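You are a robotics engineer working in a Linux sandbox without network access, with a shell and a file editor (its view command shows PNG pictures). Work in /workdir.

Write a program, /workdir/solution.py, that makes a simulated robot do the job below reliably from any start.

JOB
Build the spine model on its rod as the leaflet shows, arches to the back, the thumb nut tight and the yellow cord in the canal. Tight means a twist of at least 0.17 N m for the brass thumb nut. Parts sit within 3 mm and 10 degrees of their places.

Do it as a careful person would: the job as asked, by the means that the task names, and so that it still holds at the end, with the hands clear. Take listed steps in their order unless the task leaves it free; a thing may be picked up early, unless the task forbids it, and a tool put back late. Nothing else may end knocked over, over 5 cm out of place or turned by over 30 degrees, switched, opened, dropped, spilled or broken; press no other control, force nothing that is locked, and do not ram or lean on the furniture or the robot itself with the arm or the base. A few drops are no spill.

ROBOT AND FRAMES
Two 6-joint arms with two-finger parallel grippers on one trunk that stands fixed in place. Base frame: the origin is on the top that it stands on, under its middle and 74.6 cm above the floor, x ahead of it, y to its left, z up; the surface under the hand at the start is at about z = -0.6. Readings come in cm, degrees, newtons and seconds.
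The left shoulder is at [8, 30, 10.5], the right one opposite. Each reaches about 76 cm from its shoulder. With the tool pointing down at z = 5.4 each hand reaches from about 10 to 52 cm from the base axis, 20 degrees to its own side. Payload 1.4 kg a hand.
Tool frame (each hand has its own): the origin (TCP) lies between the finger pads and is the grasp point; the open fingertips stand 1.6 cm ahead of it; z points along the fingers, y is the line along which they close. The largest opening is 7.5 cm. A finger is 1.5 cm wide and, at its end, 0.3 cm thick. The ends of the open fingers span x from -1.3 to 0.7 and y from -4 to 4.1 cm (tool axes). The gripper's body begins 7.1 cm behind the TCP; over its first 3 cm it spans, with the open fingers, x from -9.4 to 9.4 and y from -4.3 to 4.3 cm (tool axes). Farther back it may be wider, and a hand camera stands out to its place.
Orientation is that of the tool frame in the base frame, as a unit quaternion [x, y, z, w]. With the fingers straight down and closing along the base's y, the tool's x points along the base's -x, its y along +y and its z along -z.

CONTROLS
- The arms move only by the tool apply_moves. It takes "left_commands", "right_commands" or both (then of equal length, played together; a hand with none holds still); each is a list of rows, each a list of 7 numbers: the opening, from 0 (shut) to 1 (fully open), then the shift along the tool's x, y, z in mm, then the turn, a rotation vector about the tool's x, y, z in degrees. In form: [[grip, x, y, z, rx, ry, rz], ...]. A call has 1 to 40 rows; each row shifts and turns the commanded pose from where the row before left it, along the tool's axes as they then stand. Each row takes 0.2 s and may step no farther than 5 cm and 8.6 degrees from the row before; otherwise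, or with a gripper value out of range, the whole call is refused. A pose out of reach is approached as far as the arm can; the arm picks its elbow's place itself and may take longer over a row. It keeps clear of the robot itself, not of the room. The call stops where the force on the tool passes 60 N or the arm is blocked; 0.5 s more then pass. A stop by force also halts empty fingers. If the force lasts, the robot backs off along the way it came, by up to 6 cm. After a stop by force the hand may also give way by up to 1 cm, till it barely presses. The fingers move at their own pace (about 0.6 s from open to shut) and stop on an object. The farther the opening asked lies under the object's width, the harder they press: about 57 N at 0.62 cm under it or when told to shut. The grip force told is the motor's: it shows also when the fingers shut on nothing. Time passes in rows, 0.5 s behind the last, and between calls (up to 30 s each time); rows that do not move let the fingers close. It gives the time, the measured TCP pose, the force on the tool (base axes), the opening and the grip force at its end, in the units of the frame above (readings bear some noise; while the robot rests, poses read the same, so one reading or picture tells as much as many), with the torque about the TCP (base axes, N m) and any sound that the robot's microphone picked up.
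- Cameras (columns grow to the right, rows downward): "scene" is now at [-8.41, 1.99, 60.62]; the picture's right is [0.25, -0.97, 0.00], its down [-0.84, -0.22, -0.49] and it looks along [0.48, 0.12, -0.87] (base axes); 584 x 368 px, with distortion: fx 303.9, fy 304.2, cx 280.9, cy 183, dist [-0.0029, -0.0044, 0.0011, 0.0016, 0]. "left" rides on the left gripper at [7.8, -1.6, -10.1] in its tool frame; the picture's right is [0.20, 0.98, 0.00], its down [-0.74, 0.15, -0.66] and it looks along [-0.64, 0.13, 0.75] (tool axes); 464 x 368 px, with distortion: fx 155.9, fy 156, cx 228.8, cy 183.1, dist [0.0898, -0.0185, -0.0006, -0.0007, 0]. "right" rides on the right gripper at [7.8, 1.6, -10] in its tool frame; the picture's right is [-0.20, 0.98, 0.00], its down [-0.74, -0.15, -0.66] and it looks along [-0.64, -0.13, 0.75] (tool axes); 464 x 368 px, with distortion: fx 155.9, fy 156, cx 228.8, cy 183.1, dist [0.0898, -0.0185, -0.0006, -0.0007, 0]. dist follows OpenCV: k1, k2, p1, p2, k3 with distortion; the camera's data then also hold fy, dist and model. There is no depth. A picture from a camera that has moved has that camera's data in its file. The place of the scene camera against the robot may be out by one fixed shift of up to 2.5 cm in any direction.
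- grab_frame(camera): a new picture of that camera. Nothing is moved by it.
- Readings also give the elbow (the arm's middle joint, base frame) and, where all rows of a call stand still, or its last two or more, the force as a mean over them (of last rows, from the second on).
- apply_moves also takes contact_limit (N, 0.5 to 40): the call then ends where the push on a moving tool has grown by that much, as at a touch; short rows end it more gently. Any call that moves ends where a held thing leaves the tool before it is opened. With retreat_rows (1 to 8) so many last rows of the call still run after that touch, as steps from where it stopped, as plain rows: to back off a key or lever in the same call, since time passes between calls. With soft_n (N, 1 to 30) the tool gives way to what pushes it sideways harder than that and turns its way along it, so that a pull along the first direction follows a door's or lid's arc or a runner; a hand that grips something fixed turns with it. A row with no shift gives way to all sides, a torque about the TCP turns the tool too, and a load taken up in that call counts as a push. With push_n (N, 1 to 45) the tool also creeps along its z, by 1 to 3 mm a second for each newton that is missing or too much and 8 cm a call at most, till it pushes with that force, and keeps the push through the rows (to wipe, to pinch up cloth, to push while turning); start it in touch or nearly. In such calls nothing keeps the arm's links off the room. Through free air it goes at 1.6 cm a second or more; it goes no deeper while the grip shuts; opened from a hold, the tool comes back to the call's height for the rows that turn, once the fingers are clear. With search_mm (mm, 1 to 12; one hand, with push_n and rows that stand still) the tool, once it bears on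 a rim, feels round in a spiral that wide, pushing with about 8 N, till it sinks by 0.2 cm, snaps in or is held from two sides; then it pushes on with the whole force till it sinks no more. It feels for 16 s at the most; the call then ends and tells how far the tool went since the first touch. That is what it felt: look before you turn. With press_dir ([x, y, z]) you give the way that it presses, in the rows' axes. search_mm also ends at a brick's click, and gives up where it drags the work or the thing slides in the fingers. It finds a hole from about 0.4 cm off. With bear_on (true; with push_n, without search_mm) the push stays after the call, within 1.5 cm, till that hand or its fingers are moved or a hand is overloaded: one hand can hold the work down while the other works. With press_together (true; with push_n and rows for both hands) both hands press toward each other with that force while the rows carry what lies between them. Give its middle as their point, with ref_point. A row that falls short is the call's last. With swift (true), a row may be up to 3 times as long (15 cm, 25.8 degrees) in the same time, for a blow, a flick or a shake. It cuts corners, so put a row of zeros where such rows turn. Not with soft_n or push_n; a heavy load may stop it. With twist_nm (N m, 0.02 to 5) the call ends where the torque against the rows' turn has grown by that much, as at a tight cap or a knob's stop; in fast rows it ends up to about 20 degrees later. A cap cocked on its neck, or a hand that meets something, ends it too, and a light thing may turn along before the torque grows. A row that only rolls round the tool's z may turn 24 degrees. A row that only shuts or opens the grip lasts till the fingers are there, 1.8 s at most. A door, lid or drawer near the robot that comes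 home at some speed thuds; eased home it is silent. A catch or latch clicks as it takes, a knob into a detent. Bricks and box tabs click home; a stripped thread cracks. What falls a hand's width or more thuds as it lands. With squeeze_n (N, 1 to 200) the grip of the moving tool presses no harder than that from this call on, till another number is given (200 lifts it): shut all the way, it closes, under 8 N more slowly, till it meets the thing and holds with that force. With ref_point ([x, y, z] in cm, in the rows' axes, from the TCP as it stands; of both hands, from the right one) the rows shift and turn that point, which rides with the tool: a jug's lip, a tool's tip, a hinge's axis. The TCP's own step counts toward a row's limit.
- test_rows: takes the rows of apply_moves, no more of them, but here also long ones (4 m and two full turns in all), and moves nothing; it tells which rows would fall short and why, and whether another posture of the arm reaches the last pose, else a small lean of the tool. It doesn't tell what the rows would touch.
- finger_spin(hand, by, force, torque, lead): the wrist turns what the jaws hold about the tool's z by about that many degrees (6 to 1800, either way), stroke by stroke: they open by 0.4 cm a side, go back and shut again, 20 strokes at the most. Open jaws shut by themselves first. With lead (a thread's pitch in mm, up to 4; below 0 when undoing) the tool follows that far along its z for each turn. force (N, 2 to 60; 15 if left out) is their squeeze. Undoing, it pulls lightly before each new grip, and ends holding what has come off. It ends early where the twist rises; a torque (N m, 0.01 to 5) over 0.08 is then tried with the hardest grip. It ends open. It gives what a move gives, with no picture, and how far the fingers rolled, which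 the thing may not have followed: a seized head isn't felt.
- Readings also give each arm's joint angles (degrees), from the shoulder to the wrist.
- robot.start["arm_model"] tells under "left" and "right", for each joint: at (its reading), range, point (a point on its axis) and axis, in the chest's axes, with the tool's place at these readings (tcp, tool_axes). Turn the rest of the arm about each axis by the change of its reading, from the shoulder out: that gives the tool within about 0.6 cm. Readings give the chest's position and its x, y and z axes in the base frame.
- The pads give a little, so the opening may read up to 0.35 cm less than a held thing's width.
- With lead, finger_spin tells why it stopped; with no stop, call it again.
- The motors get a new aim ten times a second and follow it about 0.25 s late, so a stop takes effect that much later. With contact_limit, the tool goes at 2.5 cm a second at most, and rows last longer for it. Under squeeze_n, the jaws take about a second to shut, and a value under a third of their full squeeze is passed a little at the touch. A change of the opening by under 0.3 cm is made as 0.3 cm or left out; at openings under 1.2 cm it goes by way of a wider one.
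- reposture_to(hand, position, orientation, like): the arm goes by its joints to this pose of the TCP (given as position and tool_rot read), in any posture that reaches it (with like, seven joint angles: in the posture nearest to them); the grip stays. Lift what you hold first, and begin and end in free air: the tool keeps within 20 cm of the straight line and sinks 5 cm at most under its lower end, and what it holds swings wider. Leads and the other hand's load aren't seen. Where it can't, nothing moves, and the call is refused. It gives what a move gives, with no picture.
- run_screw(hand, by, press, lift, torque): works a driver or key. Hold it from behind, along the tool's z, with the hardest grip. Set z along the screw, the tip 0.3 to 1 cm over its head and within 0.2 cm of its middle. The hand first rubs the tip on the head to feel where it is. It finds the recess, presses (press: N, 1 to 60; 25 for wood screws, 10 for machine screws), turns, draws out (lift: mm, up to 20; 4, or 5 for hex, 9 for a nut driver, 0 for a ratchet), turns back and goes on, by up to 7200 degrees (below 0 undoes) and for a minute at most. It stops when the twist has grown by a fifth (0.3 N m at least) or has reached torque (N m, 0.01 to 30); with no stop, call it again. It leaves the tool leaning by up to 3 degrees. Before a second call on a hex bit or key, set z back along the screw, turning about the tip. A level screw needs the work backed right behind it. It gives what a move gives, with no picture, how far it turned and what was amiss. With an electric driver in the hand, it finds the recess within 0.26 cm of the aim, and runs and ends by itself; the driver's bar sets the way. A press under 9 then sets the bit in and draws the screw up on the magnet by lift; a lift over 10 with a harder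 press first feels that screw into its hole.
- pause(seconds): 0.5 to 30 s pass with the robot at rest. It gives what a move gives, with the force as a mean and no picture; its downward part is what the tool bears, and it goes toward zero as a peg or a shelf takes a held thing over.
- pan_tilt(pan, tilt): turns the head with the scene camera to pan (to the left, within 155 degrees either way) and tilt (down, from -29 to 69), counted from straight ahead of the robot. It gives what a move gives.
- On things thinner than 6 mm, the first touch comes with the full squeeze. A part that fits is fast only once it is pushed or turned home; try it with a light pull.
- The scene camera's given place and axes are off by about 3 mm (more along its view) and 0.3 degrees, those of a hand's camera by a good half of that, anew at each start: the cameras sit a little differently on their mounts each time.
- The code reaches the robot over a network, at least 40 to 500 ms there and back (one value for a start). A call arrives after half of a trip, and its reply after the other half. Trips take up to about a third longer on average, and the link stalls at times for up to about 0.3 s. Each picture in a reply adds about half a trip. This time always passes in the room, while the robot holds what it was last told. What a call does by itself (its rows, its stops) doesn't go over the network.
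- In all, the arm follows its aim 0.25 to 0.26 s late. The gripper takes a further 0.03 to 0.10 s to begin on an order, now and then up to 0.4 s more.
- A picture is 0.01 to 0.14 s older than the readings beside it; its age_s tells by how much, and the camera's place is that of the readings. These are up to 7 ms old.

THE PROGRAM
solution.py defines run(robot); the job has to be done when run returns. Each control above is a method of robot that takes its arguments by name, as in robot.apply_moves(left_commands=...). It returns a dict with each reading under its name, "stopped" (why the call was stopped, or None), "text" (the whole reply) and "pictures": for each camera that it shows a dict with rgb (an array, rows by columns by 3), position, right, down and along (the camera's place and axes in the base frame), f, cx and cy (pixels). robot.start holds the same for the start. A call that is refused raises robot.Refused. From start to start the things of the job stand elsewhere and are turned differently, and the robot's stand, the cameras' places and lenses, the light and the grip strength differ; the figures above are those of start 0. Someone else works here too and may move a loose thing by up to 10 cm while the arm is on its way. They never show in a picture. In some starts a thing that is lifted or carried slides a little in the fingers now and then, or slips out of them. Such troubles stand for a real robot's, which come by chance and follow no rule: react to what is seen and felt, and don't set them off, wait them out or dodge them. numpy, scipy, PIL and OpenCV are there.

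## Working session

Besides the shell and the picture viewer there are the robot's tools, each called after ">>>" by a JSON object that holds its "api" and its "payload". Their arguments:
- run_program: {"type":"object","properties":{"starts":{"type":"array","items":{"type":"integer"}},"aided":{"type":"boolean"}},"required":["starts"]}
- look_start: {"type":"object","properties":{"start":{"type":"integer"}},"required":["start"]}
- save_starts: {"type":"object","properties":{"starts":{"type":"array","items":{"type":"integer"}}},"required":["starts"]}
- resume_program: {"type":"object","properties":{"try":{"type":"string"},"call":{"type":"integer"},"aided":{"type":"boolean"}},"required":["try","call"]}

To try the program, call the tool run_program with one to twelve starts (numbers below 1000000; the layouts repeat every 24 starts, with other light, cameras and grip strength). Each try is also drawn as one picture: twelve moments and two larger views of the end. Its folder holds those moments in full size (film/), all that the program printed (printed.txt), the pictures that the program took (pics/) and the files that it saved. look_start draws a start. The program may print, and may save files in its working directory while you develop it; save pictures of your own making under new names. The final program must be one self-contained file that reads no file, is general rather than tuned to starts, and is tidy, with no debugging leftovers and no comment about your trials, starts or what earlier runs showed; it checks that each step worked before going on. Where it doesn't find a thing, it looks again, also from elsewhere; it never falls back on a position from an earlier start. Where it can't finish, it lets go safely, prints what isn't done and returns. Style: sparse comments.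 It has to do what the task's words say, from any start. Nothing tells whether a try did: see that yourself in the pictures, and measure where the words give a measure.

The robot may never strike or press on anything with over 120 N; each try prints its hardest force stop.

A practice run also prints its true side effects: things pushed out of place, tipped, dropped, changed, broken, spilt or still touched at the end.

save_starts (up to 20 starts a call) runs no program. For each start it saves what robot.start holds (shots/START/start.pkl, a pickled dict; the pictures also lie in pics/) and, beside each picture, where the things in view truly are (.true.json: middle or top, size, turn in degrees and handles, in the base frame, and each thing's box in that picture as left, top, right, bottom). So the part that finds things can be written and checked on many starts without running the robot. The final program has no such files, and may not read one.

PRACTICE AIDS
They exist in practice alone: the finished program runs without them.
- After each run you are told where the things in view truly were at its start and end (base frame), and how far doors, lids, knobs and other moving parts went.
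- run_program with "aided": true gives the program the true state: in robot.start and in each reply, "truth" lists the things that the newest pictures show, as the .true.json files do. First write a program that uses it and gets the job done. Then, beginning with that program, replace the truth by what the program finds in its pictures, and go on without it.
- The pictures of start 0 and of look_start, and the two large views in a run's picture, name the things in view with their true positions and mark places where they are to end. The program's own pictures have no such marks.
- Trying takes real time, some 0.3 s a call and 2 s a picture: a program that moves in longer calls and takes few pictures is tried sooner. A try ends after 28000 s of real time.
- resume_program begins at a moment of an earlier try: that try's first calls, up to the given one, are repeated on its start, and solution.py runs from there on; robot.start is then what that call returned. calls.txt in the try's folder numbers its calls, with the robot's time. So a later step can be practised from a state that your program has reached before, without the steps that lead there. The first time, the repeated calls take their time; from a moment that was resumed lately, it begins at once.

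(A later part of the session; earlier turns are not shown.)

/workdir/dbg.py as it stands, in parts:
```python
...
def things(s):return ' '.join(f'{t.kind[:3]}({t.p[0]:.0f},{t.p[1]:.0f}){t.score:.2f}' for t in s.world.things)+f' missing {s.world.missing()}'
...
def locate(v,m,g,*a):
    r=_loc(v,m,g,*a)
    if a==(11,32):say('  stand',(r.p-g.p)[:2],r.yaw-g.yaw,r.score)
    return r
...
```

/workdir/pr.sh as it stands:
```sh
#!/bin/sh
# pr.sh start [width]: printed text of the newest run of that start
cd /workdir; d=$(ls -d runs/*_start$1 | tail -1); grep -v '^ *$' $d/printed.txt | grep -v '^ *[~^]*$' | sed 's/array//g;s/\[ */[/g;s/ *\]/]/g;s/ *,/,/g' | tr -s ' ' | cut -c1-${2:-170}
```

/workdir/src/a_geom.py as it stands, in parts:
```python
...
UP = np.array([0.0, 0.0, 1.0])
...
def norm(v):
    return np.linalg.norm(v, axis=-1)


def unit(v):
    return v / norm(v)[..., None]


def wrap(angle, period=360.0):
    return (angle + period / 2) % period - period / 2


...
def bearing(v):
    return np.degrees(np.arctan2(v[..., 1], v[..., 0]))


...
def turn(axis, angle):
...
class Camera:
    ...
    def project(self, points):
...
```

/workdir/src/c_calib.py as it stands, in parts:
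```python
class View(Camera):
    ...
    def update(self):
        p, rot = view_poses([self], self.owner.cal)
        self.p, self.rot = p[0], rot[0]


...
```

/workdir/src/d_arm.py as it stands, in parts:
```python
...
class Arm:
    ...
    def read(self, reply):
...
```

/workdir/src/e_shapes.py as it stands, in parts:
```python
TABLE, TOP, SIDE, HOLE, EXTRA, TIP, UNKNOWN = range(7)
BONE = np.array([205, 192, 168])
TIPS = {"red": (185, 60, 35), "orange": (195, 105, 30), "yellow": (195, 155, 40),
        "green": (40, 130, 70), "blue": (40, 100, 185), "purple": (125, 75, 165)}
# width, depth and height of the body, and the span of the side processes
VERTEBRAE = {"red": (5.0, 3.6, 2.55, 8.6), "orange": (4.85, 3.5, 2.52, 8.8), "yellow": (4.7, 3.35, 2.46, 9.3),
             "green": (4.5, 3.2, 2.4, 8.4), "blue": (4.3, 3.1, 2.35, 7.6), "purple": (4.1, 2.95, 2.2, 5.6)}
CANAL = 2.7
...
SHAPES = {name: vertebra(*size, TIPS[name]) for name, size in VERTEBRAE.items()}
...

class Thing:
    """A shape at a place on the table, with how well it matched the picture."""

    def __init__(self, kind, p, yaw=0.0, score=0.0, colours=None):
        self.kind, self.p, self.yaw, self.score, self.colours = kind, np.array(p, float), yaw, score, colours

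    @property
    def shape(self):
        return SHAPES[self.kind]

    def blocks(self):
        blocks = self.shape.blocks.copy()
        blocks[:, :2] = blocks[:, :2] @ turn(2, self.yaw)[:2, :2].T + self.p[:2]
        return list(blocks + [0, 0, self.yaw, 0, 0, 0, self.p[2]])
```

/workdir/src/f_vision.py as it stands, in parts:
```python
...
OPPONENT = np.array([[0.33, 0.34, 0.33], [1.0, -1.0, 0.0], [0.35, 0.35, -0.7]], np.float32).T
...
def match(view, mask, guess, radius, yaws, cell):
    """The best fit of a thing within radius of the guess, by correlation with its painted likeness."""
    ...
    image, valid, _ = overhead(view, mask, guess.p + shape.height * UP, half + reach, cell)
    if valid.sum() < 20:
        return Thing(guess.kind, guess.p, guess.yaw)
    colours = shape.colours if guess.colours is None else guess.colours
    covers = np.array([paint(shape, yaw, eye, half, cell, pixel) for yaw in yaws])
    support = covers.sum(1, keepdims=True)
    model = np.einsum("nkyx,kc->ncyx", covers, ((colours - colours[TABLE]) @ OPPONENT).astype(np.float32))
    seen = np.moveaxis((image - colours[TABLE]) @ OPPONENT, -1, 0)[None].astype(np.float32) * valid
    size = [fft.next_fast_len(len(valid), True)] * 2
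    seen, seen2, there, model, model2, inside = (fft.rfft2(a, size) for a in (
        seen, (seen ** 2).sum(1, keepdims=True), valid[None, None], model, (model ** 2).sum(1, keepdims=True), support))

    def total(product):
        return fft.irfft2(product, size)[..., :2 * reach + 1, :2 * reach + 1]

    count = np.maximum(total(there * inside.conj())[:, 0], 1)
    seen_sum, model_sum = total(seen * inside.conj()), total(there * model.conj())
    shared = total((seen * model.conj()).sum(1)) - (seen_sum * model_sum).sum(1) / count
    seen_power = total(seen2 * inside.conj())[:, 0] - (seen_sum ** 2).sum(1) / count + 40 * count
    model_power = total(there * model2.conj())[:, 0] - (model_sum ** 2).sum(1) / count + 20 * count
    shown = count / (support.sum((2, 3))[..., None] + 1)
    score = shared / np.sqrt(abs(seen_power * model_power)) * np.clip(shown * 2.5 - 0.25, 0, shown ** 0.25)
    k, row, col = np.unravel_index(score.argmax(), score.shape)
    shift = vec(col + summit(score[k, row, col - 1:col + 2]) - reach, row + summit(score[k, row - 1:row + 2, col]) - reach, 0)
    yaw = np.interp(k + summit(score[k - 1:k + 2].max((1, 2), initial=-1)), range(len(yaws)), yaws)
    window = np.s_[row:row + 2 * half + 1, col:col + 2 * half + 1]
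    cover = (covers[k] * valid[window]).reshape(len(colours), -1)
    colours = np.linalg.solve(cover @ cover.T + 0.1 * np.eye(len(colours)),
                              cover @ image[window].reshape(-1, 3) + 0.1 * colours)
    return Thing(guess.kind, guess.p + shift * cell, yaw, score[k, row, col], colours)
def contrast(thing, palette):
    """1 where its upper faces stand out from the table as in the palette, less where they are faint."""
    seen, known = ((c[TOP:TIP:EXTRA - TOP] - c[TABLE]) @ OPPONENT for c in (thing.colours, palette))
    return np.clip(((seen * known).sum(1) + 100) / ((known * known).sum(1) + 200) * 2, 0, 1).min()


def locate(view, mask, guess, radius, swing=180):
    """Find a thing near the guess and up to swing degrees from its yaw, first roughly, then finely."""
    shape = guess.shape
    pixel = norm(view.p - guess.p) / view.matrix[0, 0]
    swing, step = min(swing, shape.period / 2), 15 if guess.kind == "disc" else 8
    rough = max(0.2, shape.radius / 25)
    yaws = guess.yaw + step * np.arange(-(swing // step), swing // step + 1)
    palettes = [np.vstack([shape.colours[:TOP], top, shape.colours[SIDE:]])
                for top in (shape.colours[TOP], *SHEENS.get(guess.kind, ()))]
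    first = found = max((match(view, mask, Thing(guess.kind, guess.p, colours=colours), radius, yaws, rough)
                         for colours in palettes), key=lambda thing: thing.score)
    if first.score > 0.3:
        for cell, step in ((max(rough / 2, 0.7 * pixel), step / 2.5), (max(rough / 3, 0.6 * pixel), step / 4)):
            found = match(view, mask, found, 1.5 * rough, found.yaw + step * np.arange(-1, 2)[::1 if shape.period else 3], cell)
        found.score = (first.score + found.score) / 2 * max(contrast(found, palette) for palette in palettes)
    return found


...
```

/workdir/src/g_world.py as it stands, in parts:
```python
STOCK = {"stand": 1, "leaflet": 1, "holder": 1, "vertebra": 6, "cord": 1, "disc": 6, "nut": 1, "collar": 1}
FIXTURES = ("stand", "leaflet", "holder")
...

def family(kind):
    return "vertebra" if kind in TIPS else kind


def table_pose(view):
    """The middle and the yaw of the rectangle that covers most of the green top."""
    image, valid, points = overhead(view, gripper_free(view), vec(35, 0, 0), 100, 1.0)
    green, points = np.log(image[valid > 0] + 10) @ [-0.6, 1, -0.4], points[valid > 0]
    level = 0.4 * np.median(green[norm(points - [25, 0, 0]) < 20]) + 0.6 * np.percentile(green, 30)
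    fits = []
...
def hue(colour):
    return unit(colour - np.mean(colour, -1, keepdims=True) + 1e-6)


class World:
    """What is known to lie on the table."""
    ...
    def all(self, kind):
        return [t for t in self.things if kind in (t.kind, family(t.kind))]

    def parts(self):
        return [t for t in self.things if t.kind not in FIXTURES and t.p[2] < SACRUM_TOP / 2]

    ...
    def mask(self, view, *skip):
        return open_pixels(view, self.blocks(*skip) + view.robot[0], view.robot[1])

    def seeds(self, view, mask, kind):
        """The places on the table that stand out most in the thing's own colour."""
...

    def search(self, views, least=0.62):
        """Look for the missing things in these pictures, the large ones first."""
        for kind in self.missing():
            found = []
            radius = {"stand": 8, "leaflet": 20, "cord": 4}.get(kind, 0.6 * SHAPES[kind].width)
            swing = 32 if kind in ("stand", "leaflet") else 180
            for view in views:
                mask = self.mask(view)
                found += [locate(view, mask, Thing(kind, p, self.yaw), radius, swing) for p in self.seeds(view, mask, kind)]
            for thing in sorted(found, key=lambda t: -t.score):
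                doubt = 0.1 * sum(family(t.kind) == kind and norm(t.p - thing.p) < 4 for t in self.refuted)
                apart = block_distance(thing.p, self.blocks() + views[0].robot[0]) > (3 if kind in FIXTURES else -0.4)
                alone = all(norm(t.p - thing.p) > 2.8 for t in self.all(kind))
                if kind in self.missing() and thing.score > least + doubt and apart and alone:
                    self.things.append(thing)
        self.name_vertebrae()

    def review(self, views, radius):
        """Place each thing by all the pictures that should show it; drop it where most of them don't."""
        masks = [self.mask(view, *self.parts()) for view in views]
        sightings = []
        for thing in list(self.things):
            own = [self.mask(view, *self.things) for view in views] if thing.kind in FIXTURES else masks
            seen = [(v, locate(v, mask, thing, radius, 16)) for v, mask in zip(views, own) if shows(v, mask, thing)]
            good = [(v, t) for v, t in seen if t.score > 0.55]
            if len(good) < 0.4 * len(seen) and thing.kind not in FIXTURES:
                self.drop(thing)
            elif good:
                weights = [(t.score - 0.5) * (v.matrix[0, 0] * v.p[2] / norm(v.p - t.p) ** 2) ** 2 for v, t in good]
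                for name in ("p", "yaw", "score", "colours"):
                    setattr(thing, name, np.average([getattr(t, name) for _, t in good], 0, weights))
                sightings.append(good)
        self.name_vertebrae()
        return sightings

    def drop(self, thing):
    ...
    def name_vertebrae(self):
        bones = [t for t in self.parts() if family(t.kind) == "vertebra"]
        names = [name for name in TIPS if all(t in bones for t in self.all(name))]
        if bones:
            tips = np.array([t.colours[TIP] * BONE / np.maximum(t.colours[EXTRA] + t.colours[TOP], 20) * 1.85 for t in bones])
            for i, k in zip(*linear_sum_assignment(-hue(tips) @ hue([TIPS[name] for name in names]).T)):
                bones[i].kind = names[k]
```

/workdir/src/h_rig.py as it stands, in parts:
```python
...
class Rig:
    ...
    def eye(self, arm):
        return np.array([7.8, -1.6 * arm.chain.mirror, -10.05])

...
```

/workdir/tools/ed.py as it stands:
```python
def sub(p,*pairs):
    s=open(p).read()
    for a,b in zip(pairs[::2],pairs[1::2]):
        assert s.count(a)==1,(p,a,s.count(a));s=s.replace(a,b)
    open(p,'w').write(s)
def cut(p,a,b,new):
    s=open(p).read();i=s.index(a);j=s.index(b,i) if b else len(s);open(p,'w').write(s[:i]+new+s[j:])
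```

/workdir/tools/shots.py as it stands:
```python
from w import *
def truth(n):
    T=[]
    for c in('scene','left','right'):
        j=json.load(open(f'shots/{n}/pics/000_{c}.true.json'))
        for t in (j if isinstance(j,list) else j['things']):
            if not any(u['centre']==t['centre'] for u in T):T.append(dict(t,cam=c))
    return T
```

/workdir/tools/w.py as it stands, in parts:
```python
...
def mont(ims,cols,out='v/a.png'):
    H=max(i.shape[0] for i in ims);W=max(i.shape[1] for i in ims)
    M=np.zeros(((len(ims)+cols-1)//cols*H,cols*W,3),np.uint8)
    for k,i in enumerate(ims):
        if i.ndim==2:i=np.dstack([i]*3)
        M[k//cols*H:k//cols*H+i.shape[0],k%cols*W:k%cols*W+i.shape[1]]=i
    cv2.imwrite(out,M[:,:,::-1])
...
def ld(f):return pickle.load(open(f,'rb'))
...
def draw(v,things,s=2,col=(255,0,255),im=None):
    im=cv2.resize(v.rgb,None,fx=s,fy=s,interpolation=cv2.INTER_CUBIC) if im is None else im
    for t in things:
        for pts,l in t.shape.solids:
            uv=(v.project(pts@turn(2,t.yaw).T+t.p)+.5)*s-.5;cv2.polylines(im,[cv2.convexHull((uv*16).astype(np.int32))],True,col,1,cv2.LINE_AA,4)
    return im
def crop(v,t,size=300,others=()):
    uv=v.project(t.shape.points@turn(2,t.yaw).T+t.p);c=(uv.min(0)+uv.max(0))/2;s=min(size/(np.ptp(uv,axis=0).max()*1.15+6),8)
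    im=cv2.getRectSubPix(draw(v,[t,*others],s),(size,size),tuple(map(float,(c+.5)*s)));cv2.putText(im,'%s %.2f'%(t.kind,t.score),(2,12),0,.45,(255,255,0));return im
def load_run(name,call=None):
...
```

View /workdir/v/a.png

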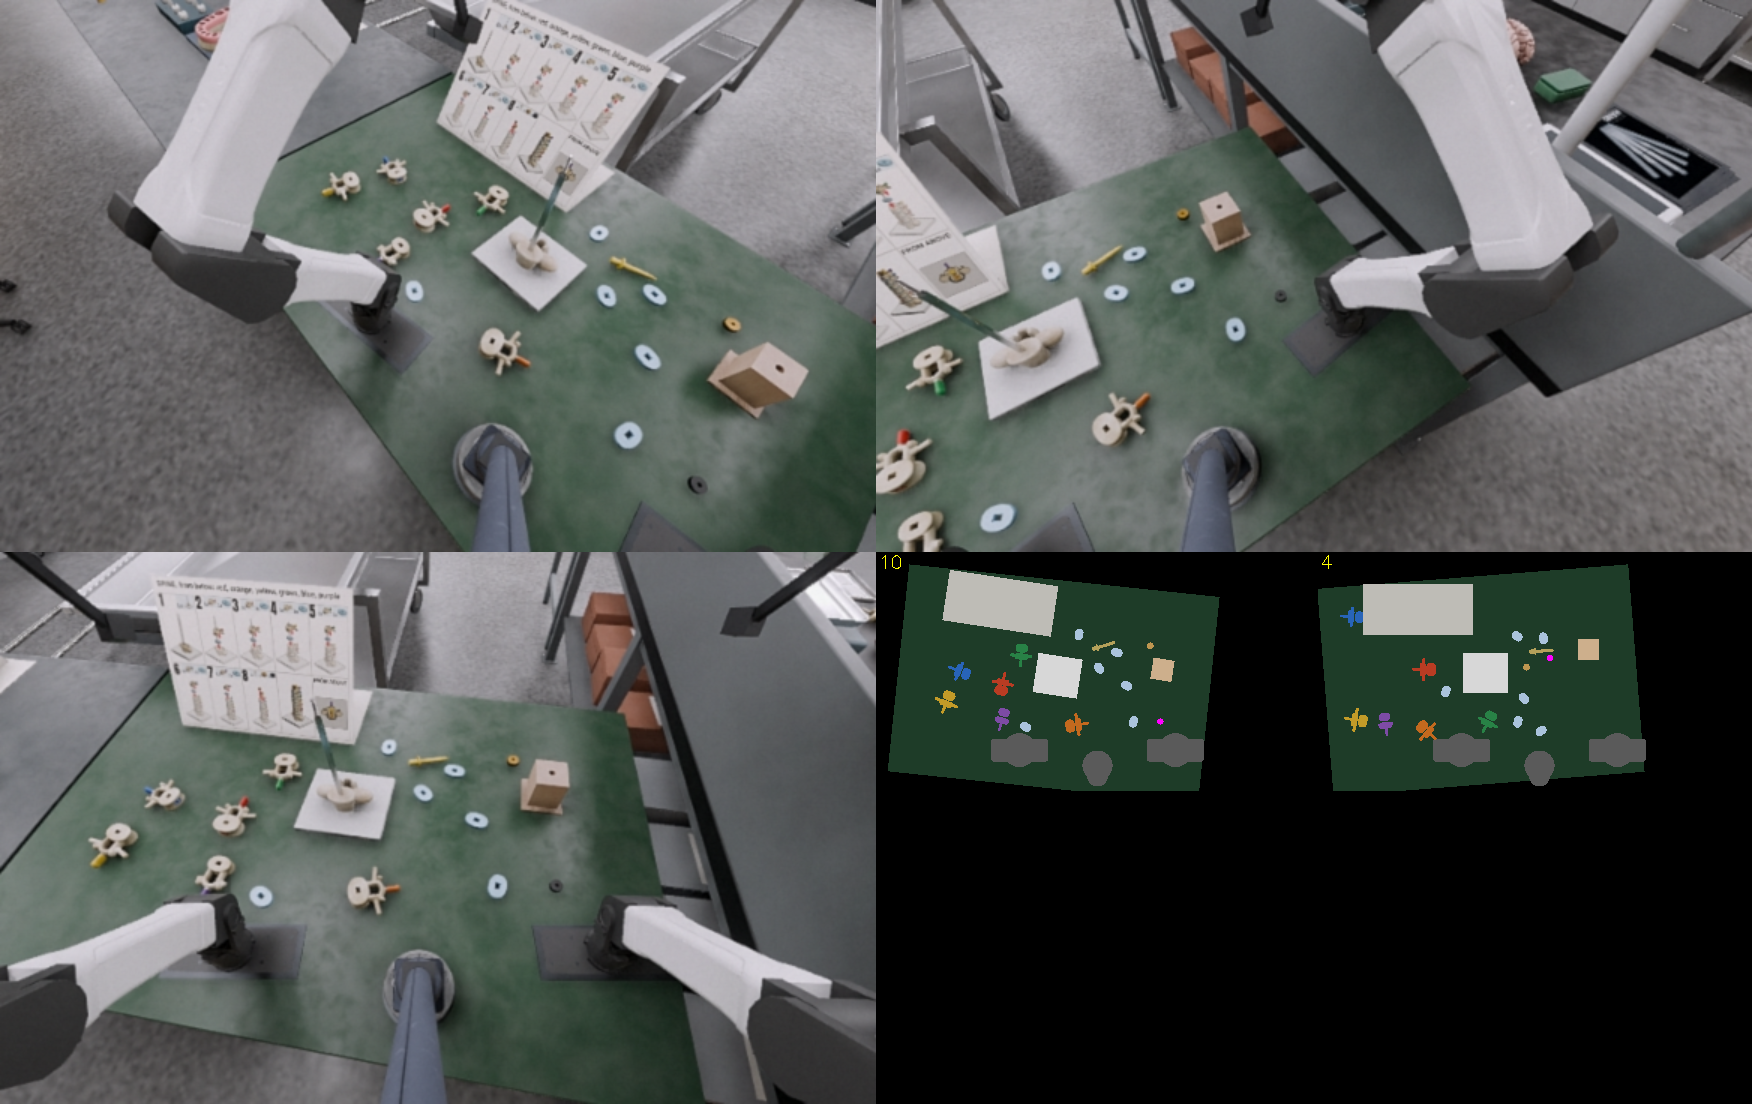

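```bash
cd /workdir && cat > /tmp/a.py <<'E'
exec(open('tools/w.py').read())
D,V,W,ch=load_run('036_start58',41)
ch['scene'].cal=np.eye(9)[5]*.6
for v in V[:3]:v.update()
W=World(V[2]);print(W.middle,W.yaw)
STOCK0=dict(STOCK);STOCK.clear();STOCK['stand']=1
W.search(V[:3]);STOCK.update(STOCK0);ims=[]
for v in V[:3]:
    m=W.mask(v)
    f=[locate(v,m,Thing('leaflet',p,W.yaw),20,32) for p in W.seeds(v,m,'leaflet')]
    print([(t.p[:2].round(),round(t.yaw),round(t.score,2),t.colours.round().tolist() if t.colours is not None else 0) for t in f])
    im=cv2.resize((v.rgb*(0.5+0.5*m[...,None])).astype(np.uint8),None,fx=1.5,fy=1.5);ims.append(draw(v,[t for t in f if t.score>.6],1.5,im=im))
mont(ims,2)
L=ld('v/layouts.pkl')
for n in L:
    mid,yaw,T=L[n];print(n,round(yaw),[(t[0][:3],((np.array(t[1])-mid)@turn(2,yaw))[:2].round().tolist(),round(wrap(t[2]-yaw))) for t in T if t[0] in FIXTURES])
E
python3 /tmp/a.py
```

```text
[31.82 15.76  0.  ] -6.0
[(array([67., 35.]), -8, np.float64(0.83), [[101.0, 111.0, 103.0], [205.0, 199.0, 201.0]]), (array([ 49., -10.]), 7, np.float64(0.31), [[94.0, 102.0, 89.0], [134.0, 140.0, 132.0]]), (array([ 7., 44.]), -6, np.float64(0.55), [[69.0, 72.0, 69.0], [117.0, 128.0, 121.0]]), (array([47., 71.]), -4, np.float64(0.43), [[92.0, 105.0, 93.0], [141.0, 149.0, 138.0]])]
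[(array([67., 33.]), -9, np.float64(0.76), [[97.0, 107.0, 99.0], [206.0, 200.0, 202.0]]), (array([49., -9.]), 8, np.float64(0.29), [[94.0, 102.0, 90.0], [132.0, 138.0, 130.0]]), (array([14., 15.]), -34, np.float64(0.88), [[103.0, 110.0, 109.0], [157.0, 159.0, 156.0]]), (array([54., 48.]), 1, np.float64(0.4), [[74.0, 91.0, 77.0], [134.0, 136.0, 122.0]])]
[(array([67., 37.]), -9, np.float64(0.82), [[100.0, 111.0, 102.0], [206.0, 200.0, 202.0]]), (array([67., 36.]), -8, np.float64(0.81), [[103.0, 112.0, 104.0], [209.0, 202.0, 204.0]]), (array([ 49., -10.]), 7, np.float64(0.31), [[92.0, 100.0, 88.0], [132.0, 138.0, 129.0]]), (array([ 7., 44.]), -8, np.float64(0.59), [[69.0, 70.0, 67.0], [114.0, 127.0, 118.0]])]
0 -10 [('hol', [10.0, -39.0], -2), ('sta', [1.0, 0.0], -1), ('lea', [27.0, 26.0], -1)]
1 12 [('lea', [29.0, 24.0], 1), ('sta', [2.0, -2.0], 0)]
2 6 [('lea', [30.0, 24.0], -2), ('sta', [3.0, -0.0], -2), ('hol', [11.0, -40.0], -3)]
3 4 [('hol', [10.0, -41.0], -2), ('sta', [2.0, -1.0], -2), ('lea', [29.0, 23.0], -2)]
4 4 [('sta', [1.0, -2.0], -4), ('hol', [8.0, -42.0], -5), ('lea', [29.0, 22.0], -4)]
5 -3 [('hol', [9.0, -43.0], -4), ('sta', [2.0, -3.0], -4), ('lea', [30.0, 21.0], -4)]
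6 -4 [('hol', [11.0, -40.0], -2), ('sta', [2.0, -1.0], -1), ('lea', [28.0, 24.0], -1)]
7 9 [('sta', [3.0, -0.0], -3), ('hol', [11.0, -40.0], -3), ('lea', [29.0, 18.0], 3)]
8 -10 [('hol', [10.0, -40.0], -2), ('sta', [2.0, -1.0], -2), ('lea', [29.0, 24.0], -2)]
9 -10 [('hol', [17.0, -40.0], 16), ('sta', [2.0, -0.0], -2), ('lea', [28.0, 25.0], -2)]
10 -6 [('hol', [10.0, -41.0], -3), ('sta', [2.0, -1.0], -3), ('lea', [29.0, 24.0], -3)]
11 4 [('hol', [11.0, -42.0], -2), ('lea', [29.0, 21.0], -6), ('sta', [3.0, -2.0], -2)]
12 8 [('sta', [1.0, -0.0], -4), ('hol', [9.0, -40.0], -4), ('lea', [29.0, 24.0], -4)]
13 -6 [('hol', [10.0, -42.0], -3), ('sta', [1.0, 0.0], 0), ('lea', [27.0, 26.0], 0)]
14 9 [('sta', [3.0, -1.0], -2), ('lea', [30.0, 24.0], -2)]
15 10 [('lea', [31.0, 23.0], -2), ('sta', [3.0, -0.0], -2), ('hol', [12.0, -41.0], -2)]
16 0 [('hol', [9.0, -41.0], -3), ('sta', [2.0, -2.0], -3), ('lea', [28.0, 23.0], -3)]
17 -4 [('hol', [11.0, -40.0], -2), ('sta', [3.0, -1.0], -2), ('lea', [29.0, 24.0], -2)]
18 -3 [('sta', [3.0, 0.0], -1), ('hol', [12.0, -39.0], -1), ('lea', [29.0, 26.0], -1)]
19 -4 [('hol', [11.0, -41.0], -2), ('sta', [2.0, -1.0], -1), ('lea', [28.0, 24.0], -1)]
20 12 [('sta', [3.0, 0.0], -2), ('lea', [29.0, 25.0], -2)]
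21 2 [('sta', [3.0, -1.0], -2), ('hol', [12.0, -40.0], -1), ('lea', [29.0, 24.0], -2)]
22 -12 [('hol', [5.0, -31.0], 6), ('sta', [3.0, -2.0], -2), ('lea', [29.0, 23.0], -2)]
23 -4 [('hol', [10.0, -41.0], -2), ('sta', [2.0, -2.0], -3), ('lea', [29.0, 23.0], -3)]
```

View /workdir/v/a.png

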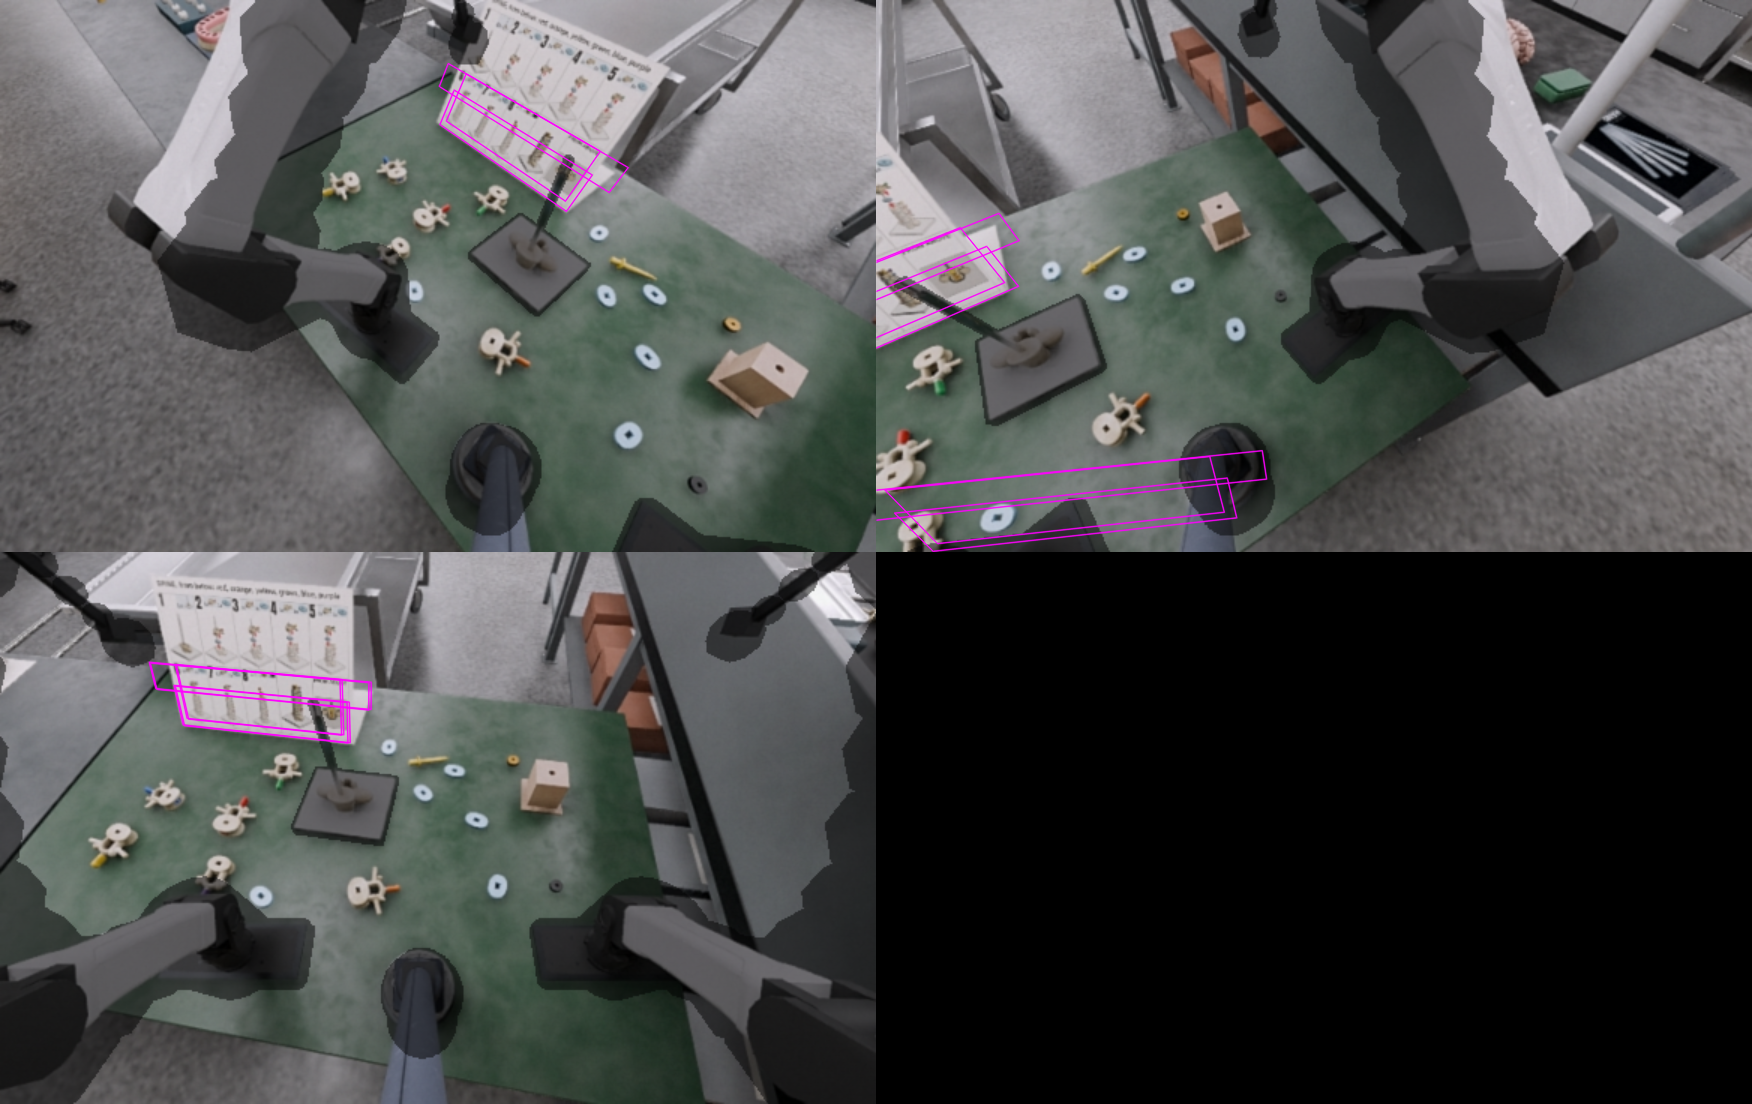

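```bash
cd /workdir; ./pr.sh 52 200 | grep -n "look\|explore\|Trying" | grep -v "disc True" | tail -24; grep -h " pick " runs/0[23]*/printed.txt | awk '$3!="disc"{print $3,$5,$6,$8}' | sort | uniq -c | awk '{printf "%s:%s/%s=%s(%s) ",$2,$3,$4,$5,$1}'; cat tools/hues.py
```

```text
91:592 look 68 green True [19.01 18.7] [0.01 0.13] 152.79 0.79 (([16.7, 19.9, 1.1]), 63.0, 0)
94:619 look 69 green True [31.25 49.26] [0.12 0.35] 90.61 0.76 (([31.3, 52.2, 1.1]), 0.0, 0)
96:Trying again: the left arm stopped: stopped in row 4 (left hand): the held thing left the tool; the commanded pose is now the measured one
98:630 explore ['vertebra']
99:634 explored sta(34,21)0.83 lea(57,41)0.79 hol(44,-19)0.76 pur(19,59)0.83 dis(13,-1)0.94 dis(17,8)0.94 nut(38,5)0.87 col(41,-4)0.82 blu(58,71)0.74 cor(44,2)0.68 dis(34,21)0.79 red(34,21)0.74 dis(34,21
100:642 look 71 green True [31.37 48.67] [-0.03 -0.08] 88.97 0.76 (([31.5, 51.8, 1.1]), -1.0, 0)
114:Trying again: no way to take the blue
116:698 explore ['vertebra']
117:765 explored sta(34,21)0.83 lea(57,41)0.79 hol(44,-19)0.76 pur(19,59)0.83 dis(13,-1)0.94 nut(38,5)0.87 col(41,-4)0.82 cor(44,2)0.68 dis(34,21)0.79 red(34,21)0.74 dis(34,21)0.93 ora(34,21)0.65 dis(34,2
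118:778 look 88 blue False [57.76 70.98] [0.69 0.28] 71.12 0.78 (([58.1, 73.7, 1.1]), -16.0, 0)
119:Trying again: no way to take the blue
121:781 explore ['vertebra']
122:841 explored sta(34,21)0.83 lea(57,41)0.79 hol(44,-19)0.76 pur(19,59)0.83 dis(13,-1)0.94 nut(38,5)0.87 col(41,-4)0.82 cor(44,2)0.68 dis(34,21)0.79 red(34,21)0.74 dis(34,21)0.93 ora(34,21)0.65 dis(34,2
123:856 look 100 blue False [57.6 70.86] [0.42 0.28] 71.66 0.81 (([58.1, 73.7, 1.1]), -16.0, 0)
124:Trying again: no way to take the blue
126:859 explore ['vertebra']
127:909 explored sta(34,21)0.83 lea(57,41)0.79 hol(44,-19)0.76 pur(19,59)0.83 dis(13,-1)0.94 nut(38,5)0.87 col(41,-4)0.82 cor(44,2)0.68 dis(34,21)0.79 red(34,21)0.74 dis(34,21)0.93 ora(34,21)0.65 dis(34,2
128:Trying again: the blue is not in sight
130:917 explore ['vertebra']
131:996 explored sta(34,21)0.83 lea(57,41)0.79 hol(44,-19)0.76 pur(19,59)0.83 dis(13,-1)0.94 nut(38,5)0.87 col(41,-4)0.82 cor(44,2)0.68 dis(34,21)0.79 red(34,21)0.74 dis(34,21)0.93 ora(34,21)0.65 dis(34,2
132:1013 look 123 blue False [57.8 71.] [1.45 0.37] 71.25 0.75 (([58.1, 73.7, 1.1]), -16.0, 0)
133:Trying again: no way to take the blue
135:1016 explore ['vertebra']
136:1062 explored sta(34,21)0.83 lea(57,41)0.79 hol(44,-19)0.76 pur(19,59)0.83 dis(13,-1)0.94 nut(38,5)0.87 col(41,-4)0.82 cor(44,2)0.68 dis(34,21)0.79 red(34,21)0.74 dis(34,21)0.93 ora(34,21)0.65 dis(34,
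blue:0/-20=4.22(1) blue:0/0=4.25(1) blue:0/55=4.22(2) blue:0/55=4.23(1) blue:0/55=4.25(1) blue:0/55=4.26(1) collar:0/50=1.98(1) collar:0/50=2.01(1) collar:0/50=2.04(1) collar:0/50=2.09(1) cord:0/25=1.06(1) cord:180/-20=1.09(8) cord:180/-8=1.06(1) cord:180/-8=1.08(1) cord:180/-8=1.09(1) cord:180/-8=1.1(4) cord:180/0=1.09(1) cord:180/0=1.1(5) cord:180/25=1.08(1) green:0/0=4.41(1) green:0/0=4.42(1) green:0/0=4.45(1) green:0/55=4.42(1) green:0/55=4.43(1) green:0/55=4.44(3) green:0/55=4.45(2) green:180/-20=4.43(1) green:180/0=4.42(1) green:180/25=4.44(1) green:180/25=4.45(1) nut:0/50=2.24(1) nut:0/50=2.34(1) nut:0/50=2.37(1) nut:0/50=2.38(1) orange:0/0=4.82(1) orange:0/0=4.83(1) orange:0/55=4.64(1) orange:0/55=4.82(1) orange:0/55=4.83(3) orange:0/55=4.85(1) orange:0/55=4.86(1) orange:180/-20=4.83(2) orange:180/0=4.85(1) purple:0/0=0.84(1) purple:0/0=4.03(2) purple:0/55=4.03(3) purple:0/55=4.05(3) purple:180/-20=4.06(1) red:0/0=5.02(2) red:0/0=5.03(2) red:0/55=4.83(1) red:0/55=5.01(1) red:0/55=5.02(2) red:0/55=5.03(2) red:0/55=5.06(1) red:180/-20=4.86(2) red:180/-20=5.04(1) yellow:0/-20=0.83(1) yellow:0/-20=4.62(1) yellow:0/-20=4.65(1) yellow:0/0=4.64(1) yellow:0/0=5.02(1) yellow:0/55=4.62(2) yellow:0/55=4.64(2) yellow:0/55=4.66(1) yellow:0/55=5.02(1) yellow:180/0=4.62(1) yellow:180/0=4.64(1) exec(open('tools/w.py').read())
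def ang(v):return np.degrees(np.arctan2((v[...,1]-v[...,2])*.866,v[...,0]-(v[...,1]+v[...,2])/2))
for name in sys.argv[1:]:
    D,V,W,ch=load_run(name)
    for k in('red','orange','yellow'):
        t=W.all(k)[0];out=[]
        for v in V[:23]:
            m=W.mask(v,*W.parts())
            if shows(v,m,t):
                f=locate(v,m,t,1,16)
                if f.score>.55:
                    c=f.colours[TIP]*BONE/np.maximum(f.colours[EXTRA]+f.colours[TOP],20)*1.85;out.append((ang(hue(c)),ang(c),ang(c/BONE)))
        c=t.colours[TIP]*BONE/np.maximum(t.colours[EXTRA]+t.colours[TOP],20)*1.85
        o=np.array(out).reshape(-1,3);print(name,k[:3],len(o),'mean %.0f %.0f %.0f'%(ang(hue(c)),ang(c),ang(c/BONE)),'sd',o.std(0).round(),'range',o.min(0).round(),o.max(0).round())
```

```bash
cd /workdir && ./pr.sh 52 200 | grep "look" | grep " [67][0-9]\.[0-9]*\] \["; cat > /tmp/a.py <<'E'
exec(open('tools/w.py').read())
D,V,W,ch=load_run('036_start52')
p=np.array([57.1,69.3,0]);ims=[]
for i,v in enumerate(V[:125]):
    m=W.mask(v,*W.parts());uv=v.project(p[None]+UP)[0]
    if not(10<uv[0]<v.rgb.shape[1]-10 and 10<uv[1]<358) or not m[int(uv[1]),int(uv[0])] or (p-v.p)@v.rot[:,2]<0 or unit(v.p-p)[2]<.4 or norm(v.p-p)>48:continue
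    t0=time.time();f=[locate(v,m,Thing(k,p),4,180) for k in ('vertebra',*TIPS)]
    print(i,round(v.t),round(norm(v.p-p)),unit(v.p-p)[2].round(2),' '.join(f'{t.kind[:3]}{wrap(t.yaw):.0f}:{t.score:.2f}' for t in f),round(time.time()-t0,1))
    ims.append(crop(v,max(f,key=lambda t:t.score),220))
mont(ims[:18],6)
E
python3 /tmp/a.py
```

```text
346 look 45 yellow False [17.29 67.7] [-2.2 -2.28] 80.19 0.67 (([17.6, 70.7, 1.1]), -9.0, 0)
353 look 46 yellow False [56.15 70.94] [0.04 -0.19] -18.46 0.64 (([17.6, 70.7, 1.1]), -9.0, 0)
360 look 47 orange True [17.35 67.72] [0.06 0.02] 80.95 0.65 (([37.3, 20.8, 7.6]), -89.0, 0)
444 look 54 yellow False [56.47 70.81] [0.33 -0.14] -22.47 0.64 (([37.3, 20.8, 10.8]), -89.0, 0)
447 look 55 green False [56.3 70.96] [-0.18 0.15] -22.32 0.64 (([16.7, 19.9, 1.1]), 63.0, 0)
538 look 63 green True [56.62 70.76] [0.33 -0.2] -19.62 0.66 (([16.7, 19.9, 1.1]), 63.0, 0)
549 look 64 green True [56.46 70.8] [-0.17 0.04] -18.76 0.66 (([16.7, 19.9, 1.1]), 63.0, 0)
561 look 65 green True [56.05 71.87] [-0.41 1.07] -18.01 0.66 (([16.7, 19.9, 1.1]), 63.0, 0)
579 look 66 green False [57.54 70.92] [1.49 -0.95] 60.91 0.71 (([16.7, 19.9, 1.1]), 63.0, 0)
583 look 67 blue False [57.65 70.92] [0.11 -0.] 69.98 0.74 (([58.1, 73.7, 1.1]), -16.0, 0)
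778 look 88 blue False [57.76 70.98] [0.69 0.28] 71.12 0.78 (([58.1, 73.7, 1.1]), -16.0, 0)
856 look 100 blue False [57.6 70.86] [0.42 0.28] 71.66 0.81 (([58.1, 73.7, 1.1]), -16.0, 0)
1013 look 123 blue False [57.8 71.] [1.45 0.37] 71.25 0.75 (([58.1, 73.7, 1.1]), -16.0, 0)
46 353 18 0.55 ver-19:0.68 red7:0.58 ora5:0.57 yel-20:0.64 gre82:0.59 blu83:0.72 pur83:0.65 0.6
54 444 18 0.56 ver-19:0.69 red6:0.57 ora-20:0.64 yel-21:0.65 gre-20:0.66 blu82:0.71 pur82:0.67 0.6
55 447 18 0.55 ver-20:0.68 red19:0.59 ora43:0.59 yel-22:0.65 gre82:0.65 blu82:0.71 pur83:0.68 0.6
63 538 18 0.56 ver-18:0.68 red19:0.58 ora4:0.58 yel-23:0.64 gre81:0.60 blu82:0.72 pur83:0.68 0.6
64 549 18 0.57 ver-18:0.67 red43:0.61 ora45:0.57 yel-20:0.64 gre83:0.60 blu84:0.70 pur72:0.64 0.6
65 561 18 0.59 ver81:0.64 red-18:0.63 ora-18:0.63 yel-18:0.64 gre85:0.70 blu85:0.74 pur85:0.69 0.6
66 579 17 0.57 ver66:0.72 red40:0.59 ora41:0.59 yel42:0.58 gre69:0.68 blu71:0.74 pur55:0.71 0.6
67 583 25 0.54 ver60:0.74 red-1:0.67 ora31:0.64 yel60:0.68 gre70:0.75 blu70:0.78 pur71:0.72 0.7
88 778 26 0.55 ver71:0.76 red-3:0.67 ora31:0.65 yel60:0.70 gre71:0.76 blu71:0.78 pur72:0.73 0.7
100 856 32 0.56 ver71:0.79 red36:0.72 ora36:0.72 yel38:0.67 gre71:0.78 blu72:0.81 pur72:0.77 0.6
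123 1013 21 0.54 ver70:0.74 red-2:0.67 ora29:0.68 yel60:0.68 gre70:0.74 blu71:0.77 pur72:0.71 0.6
```

View /workdir/v/a.png

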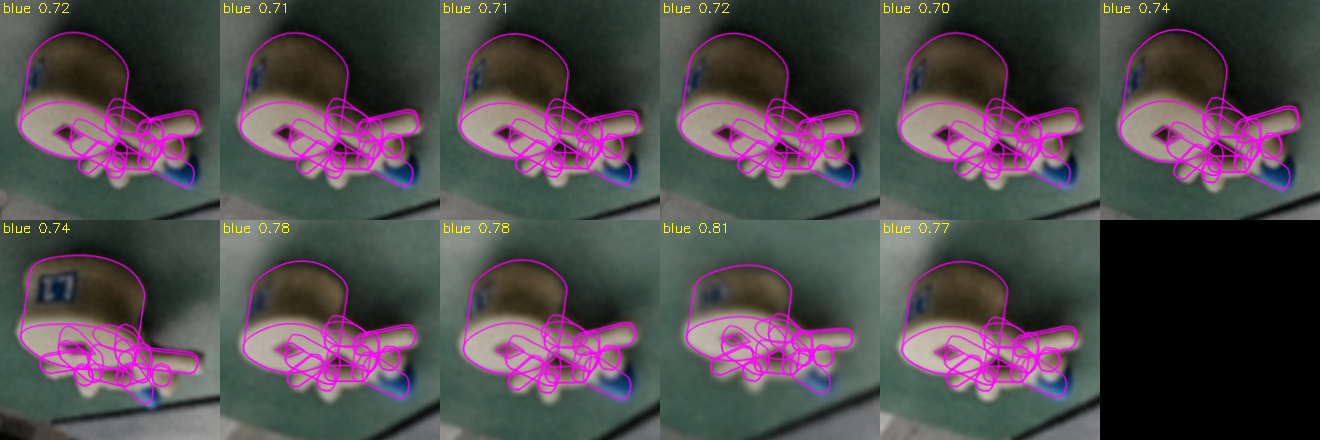

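```bash
cd /workdir && cat > /tmp/e.py <<'E'
import sys;sys.path.insert(0,'tools')
from ed import *
sub('src/e_shapes.py','''{"red": (5.0, 3.6, 2.55, 8.6), "orange": (4.85, 3.5, 2.52, 8.8), "yellow": (4.7, 3.35, 2.46, 9.3),
             "green": (4.5, 3.2, 2.4, 8.4), "blue": (4.3, 3.1, 2.35, 7.6), "purple": (4.1, 2.95, 2.2, 5.6)}''',
'''{"red": (5.03, 3.6, 2.55, 8.6), "orange": (4.84, 3.5, 2.52, 8.8), "yellow": (4.64, 3.35, 2.46, 9.3),
             "green": (4.44, 3.2, 2.4, 8.4), "blue": (4.24, 3.1, 2.35, 7.6), "purple": (4.05, 2.95, 2.2, 5.6)}''',
'''class Thing:''','''def family(kind):
    return "vertebra" if kind in TIPS else kind


def best(things):
    return max(things, key=lambda thing: thing.score)


class Thing:''',
'''    def __init__(self, kind, p, yaw=0.0, score=0.0, colours=None):''','''    gauged = None

    def __init__(self, kind, p, yaw=0.0, score=0.0, colours=None):''')
sub('src/f_vision.py','''    size = [fft''','''    power = (model ** 2).sum(1, keepdims=True)
    size = [fft''',
'''model, (model ** 2).sum(1, keepdims=True), support))''','''model, power, support))''',
'''    model_power = total(there * model2.conj())[:, 0] - (model_sum ** 2).sum(1) / count + 20 * count
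    shown = count / (support.sum((2, 3))[..., None] + 1)
''','''    model_power = abs(total(there * model2.conj())[:, 0])
    shown = np.minimum(count / (support.sum((2, 3))[..., None] + 1), model_power / (power.sum((2, 3))[..., None] + 1))
    model_power += 20 * count - (model_sum ** 2).sum(1) / count
''',
'''    return np.clip(((seen * known).sum(1) + 100) / ((known * known).sum(1) + 200) * 2, 0, 1).min()
''','''    return np.clip(((seen * known).sum(1) + 100) / ((known * known).sum(1) + 200) * 2, 0, 1).min()


def tipped(thing):
    """1 where a vertebra's tip shows one of the six colours, less where it is plain."""
    if family(thing.kind) != "vertebra":
        return 1
    seen, known = ((c - thing.colours[TABLE]) @ OPPONENT[:, 1:] for c in (thing.colours[TIP], list(TIPS.values())))
    along = unit(known) @ seen
    return np.interp((along * unit(known).dot(unit(seen + 1e-6)) ** 8 / norm(known)).max(), (0.2, 0.5), (0.82, 1))
''',
'''    first = found = max((match(view, mask, Thing(guess.kind, guess.p, colours=colours), radius, yaws, rough)
                         for colours in palettes), key=lambda thing: thing.score)''',
'''    first = found = best(match(view, mask, Thing(guess.kind, guess.p, colours=c), radius, yaws, rough) for c in palettes)''',
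'''max(contrast(found, palette) for palette in palettes)
    return found
''','''max(contrast(found, c) for c in palettes) * tipped(found)
    return found


def identify(view, mask, guess, radius):
    """Find a part that may be turned any way; a vertebra is tried as each of the six."""
    kinds = TIPS if family(guess.kind) == "vertebra" else [guess.kind]
    return best(locate(view, mask, Thing(kind, guess.p, guess.yaw), radius) for kind in kinds)
''')
sub('src/g_world.py','''def family(kind):
    return "vertebra" if kind in TIPS else kind


''','',
'''    return unit(colour - np.mean(colour, -1, keepdims=True) + 1e-6)''','''    return bearing(colour @ np.array([[1, 0], [-0.5, 0.866], [-0.5, -0.866]]))''',
'''            found = []
            radius = {"stand": 8, "leaflet": 20, "cord": 4}.get(kind, 0.6 * SHAPES[kind].width)
            swing = 32 if kind in ("stand", "leaflet") else 180
            for view in views:
                mask = self.mask(view)
                found += [locate(view, mask, Thing(kind, p, self.yaw), radius, swing) for p in self.seeds(view, mask, kind)]
            for thing in sorted(found, key=lambda t: -t.score):
''','''            found = [list(self.candidates(view, kind)) for view in views]

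            def backing(thing):
                return sum(sorted(max([t.score for t in seen if norm(t.p - thing.p) < 3], default=0) for seen in found)[-3:])

            for thing in sorted(itertools.chain(*found), key=lambda t: -t.score - 0.2 * backing(t)):
''',
'''    def search(self''','''    def candidates(self, view, kind):
        mask = self.mask(view)
        radius = {"stand": 8, "leaflet": 20, "cord": 4}.get(kind, 0.6 * SHAPES[kind].width)
        for p in self.seeds(view, mask, kind):
            thing = locate(view, mask, Thing(kind, p, self.yaw), radius, 32 if kind in ("stand", "leaflet") else 180)
            if thing.score > 0.45:
                yield identify(view, mask, thing, 3) if kind == "vertebra" else thing

    def taken(self, found, *skip):
        """Whether another thing of its family is known to lie there."""
        return any(norm(t.p - found.p) < 2.6 for t in self.all(family(found.kind)) if t not in skip)

    def search(self''',
'''                alone = all(norm(t.p - thing.p) > 2.8 for t in self.all(kind))
''','',
'''and apart and alone:''','''and apart and not self.taken(thing):''',
'''                sightings.append(good)
''','''                sightings.append(good)
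                if self.taken(thing, thing):
                    self.things.remove(thing)
''')
cut('src/g_world.py','''        if bones:
''',None,'''        misfit = np.zeros((len(bones), len(names)))
        for row, bone in zip(misfit, bones):
            tip = bone.colours[TIP] * BONE / np.maximum(bone.colours[EXTRA] + bone.colours[TOP], 20)
            row += [np.log1p((wrap(hue(tip) - hue(TIPS[name])) / 10) ** 2) for name in names]
            if bone.gauged:
                row += [2 * min(((bone.gauged - VERTEBRAE[name][0]) / 0.13) ** 2, 2) for name in names]
        for i, k in zip(*linear_sum_assignment(misfit)):
            bones[i].kind = names[k]
''')
E
python3 /tmp/e.py; grep -n "best" src/*.py | head -20; ls runs/*/D.pkl | tr '\n' ' '; cat tools/tsurvey.py
```

```text
src/c_calib.py:59:    rows, best = np.arange(len(likeness)), likeness.argmax(1)
src/c_calib.py:60:    top, mutual = likeness[rows, best], likeness.argmax(0)[best] == rows
src/c_calib.py:61:    likeness[rows, best] = 0
src/c_calib.py:63:    return first[0][good], second[0][best[good]]
src/e_shapes.py:113:def best(things):
src/f_vision.py:65:    """The best fit of a thing within radius of the guess, by correlation with its painted likeness."""
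src/f_vision.py:131:    first = found = best(match(view, mask, Thing(guess.kind, guess.p, colours=c), radius, yaws, rough) for c in palettes)
src/f_vision.py:142:    return best(locate(view, mask, Thing(kind, guess.p, guess.yaw), radius) for kind in kinds)
src/i_plan.py:128:        best, floor = (np.inf, None), 0.75 * bool(self.beneath(thing))
src/i_plan.py:134:                if total.min() < best[0]:
src/i_plan.py:136:                    best = total.min(), (grips[k], alike[efforts[k].argmin()], (spots[spot, 0], YAWS[yaw]))
src/i_plan.py:137:            if best[1] and efforts.min() < 11:
src/i_plan.py:139:        return best[1]
runs/005_start11/D.pkl runs/005_start59/D.pkl runs/006_start11/D.pkl runs/006_start2/D.pkl runs/007_start11/D.pkl runs/008_start11/D.pkl runs/009_start11/D.pkl runs/010_start11/D.pkl runs/011_start11/D.pkl runs/012_start11/D.pkl runs/012_start35/D.pkl runs/013_start11/D.pkl runs/014_start11/D.pkl runs/015_start11/D.pkl runs/016_start11/D.pkl runs/017_start11/D.pkl runs/018_start24/D.pkl runs/018_start26/D.pkl runs/018_start28/D.pkl runs/018_start38/D.pkl runs/019_start25/D.pkl runs/019_start27/D.pkl runs/020_start27/D.pkl runs/020_start35/D.pkl runs/021_start27/D.pkl runs/022_start27/D.pkl runs/023_start27/D.pkl runs/024_start28/D.pkl runs/025_start27/D.pkl runs/026_start27/D.pkl runs/027_start49/D.pkl runs/027_start55/D.pkl runs/028_start55/D.pkl runs/029_start49/D.pkl runs/030_start49/D.pkl runs/031_start49/D.pkl runs/032_start49/D.pkl runs/033_start49/D.pkl runs/034_start49/D.pkl runs/035_start49/D.pkl runs/036_start52/D.pkl runs/036_start53/D.pkl runs/036_start54/D.pkl runs/036_start58/D.pkl import sys;sys.path.insert(0,'tools')
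from shots import *
def frame(ch):
    base=ch.base;f=[block((0, 0), 3.5, radius=5.8), block((-1, 0), 12.0, radius=3.5)]
    for foot in (base, base * [1, -1, 1]):f+=[block(foot, 15.0, radius=5.5), block(foot, 2.3, half=(3.8, 10.2), radius=0.3)]
    return f
def go(name,views,st,qs,T):
    C={s:Chain(st,s) for s in('left','right')};balls=np.vstack([np.c_[Body(C[s],7.5).centres(qs[s]),1.2*Body(C[s],7.5).radii] for s in C])
    for v in views:v.robot=frame(C['left']),balls
    t0=time.time();W=World(views[0]);print(name,end='');W.search(views);dt=time.time()-t0;out=[]
    E=[]
    for t in filter(None,map(thing,T)):
        c=[u for u in W.all(family(t.kind)) if norm(u.p-t.p)<6]
        if not c:out.append(f'MISS {t.kind} {t.p[:2]}');continue
        u=min(c,key=lambda u:norm(u.p-t.p));dy=wrap(u.yaw-t.yaw,t.shape.period or 1);E.append(u.p-t.p)
        if u.kind!=t.kind:out.append(f'NAME {t.kind}->{u.kind}')
        if abs(dy)>(10 if t.kind not in FIXTURES else 3):out.append(f'yaw {t.kind} {dy:.0f}')
    print('\n  ',round(dt,1),'s',W.missing(),np.median(E,0)[:2],abs(E-np.median(E,0)).max().round(1),out)
    v=views[0];v.rgb=v.rgb.copy();v.rgb[W.mask(v,*[t for t in W.things if t.kind not in FIXTURES])==0,0]=150;return draw(v,W.things,1.2)
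ims=[];H=Head();H.cal[5]=.6
for n in map(int,sys.argv[1:]):
    if n<24:
        st=ld(f'shots/{n}/start.pkl');ims.append(go(n,[View(st['pictures']['scene'],H)],st,{s:np.array(st[s+'_joint angles'])[JOINTS] for s in('left','right')},truth(n)))
    else:
        D=ld(f'runs/018_start{n}/D.pkl');st=ld(f'runs/018_start{n}/start.pkl');ims.append(go(n,[View(D[3]['pic'],H)],st,dict(left=D[0]['q'],right=D[1]['q']),D[3]['truth']))
mont(ims[:4],2)
```

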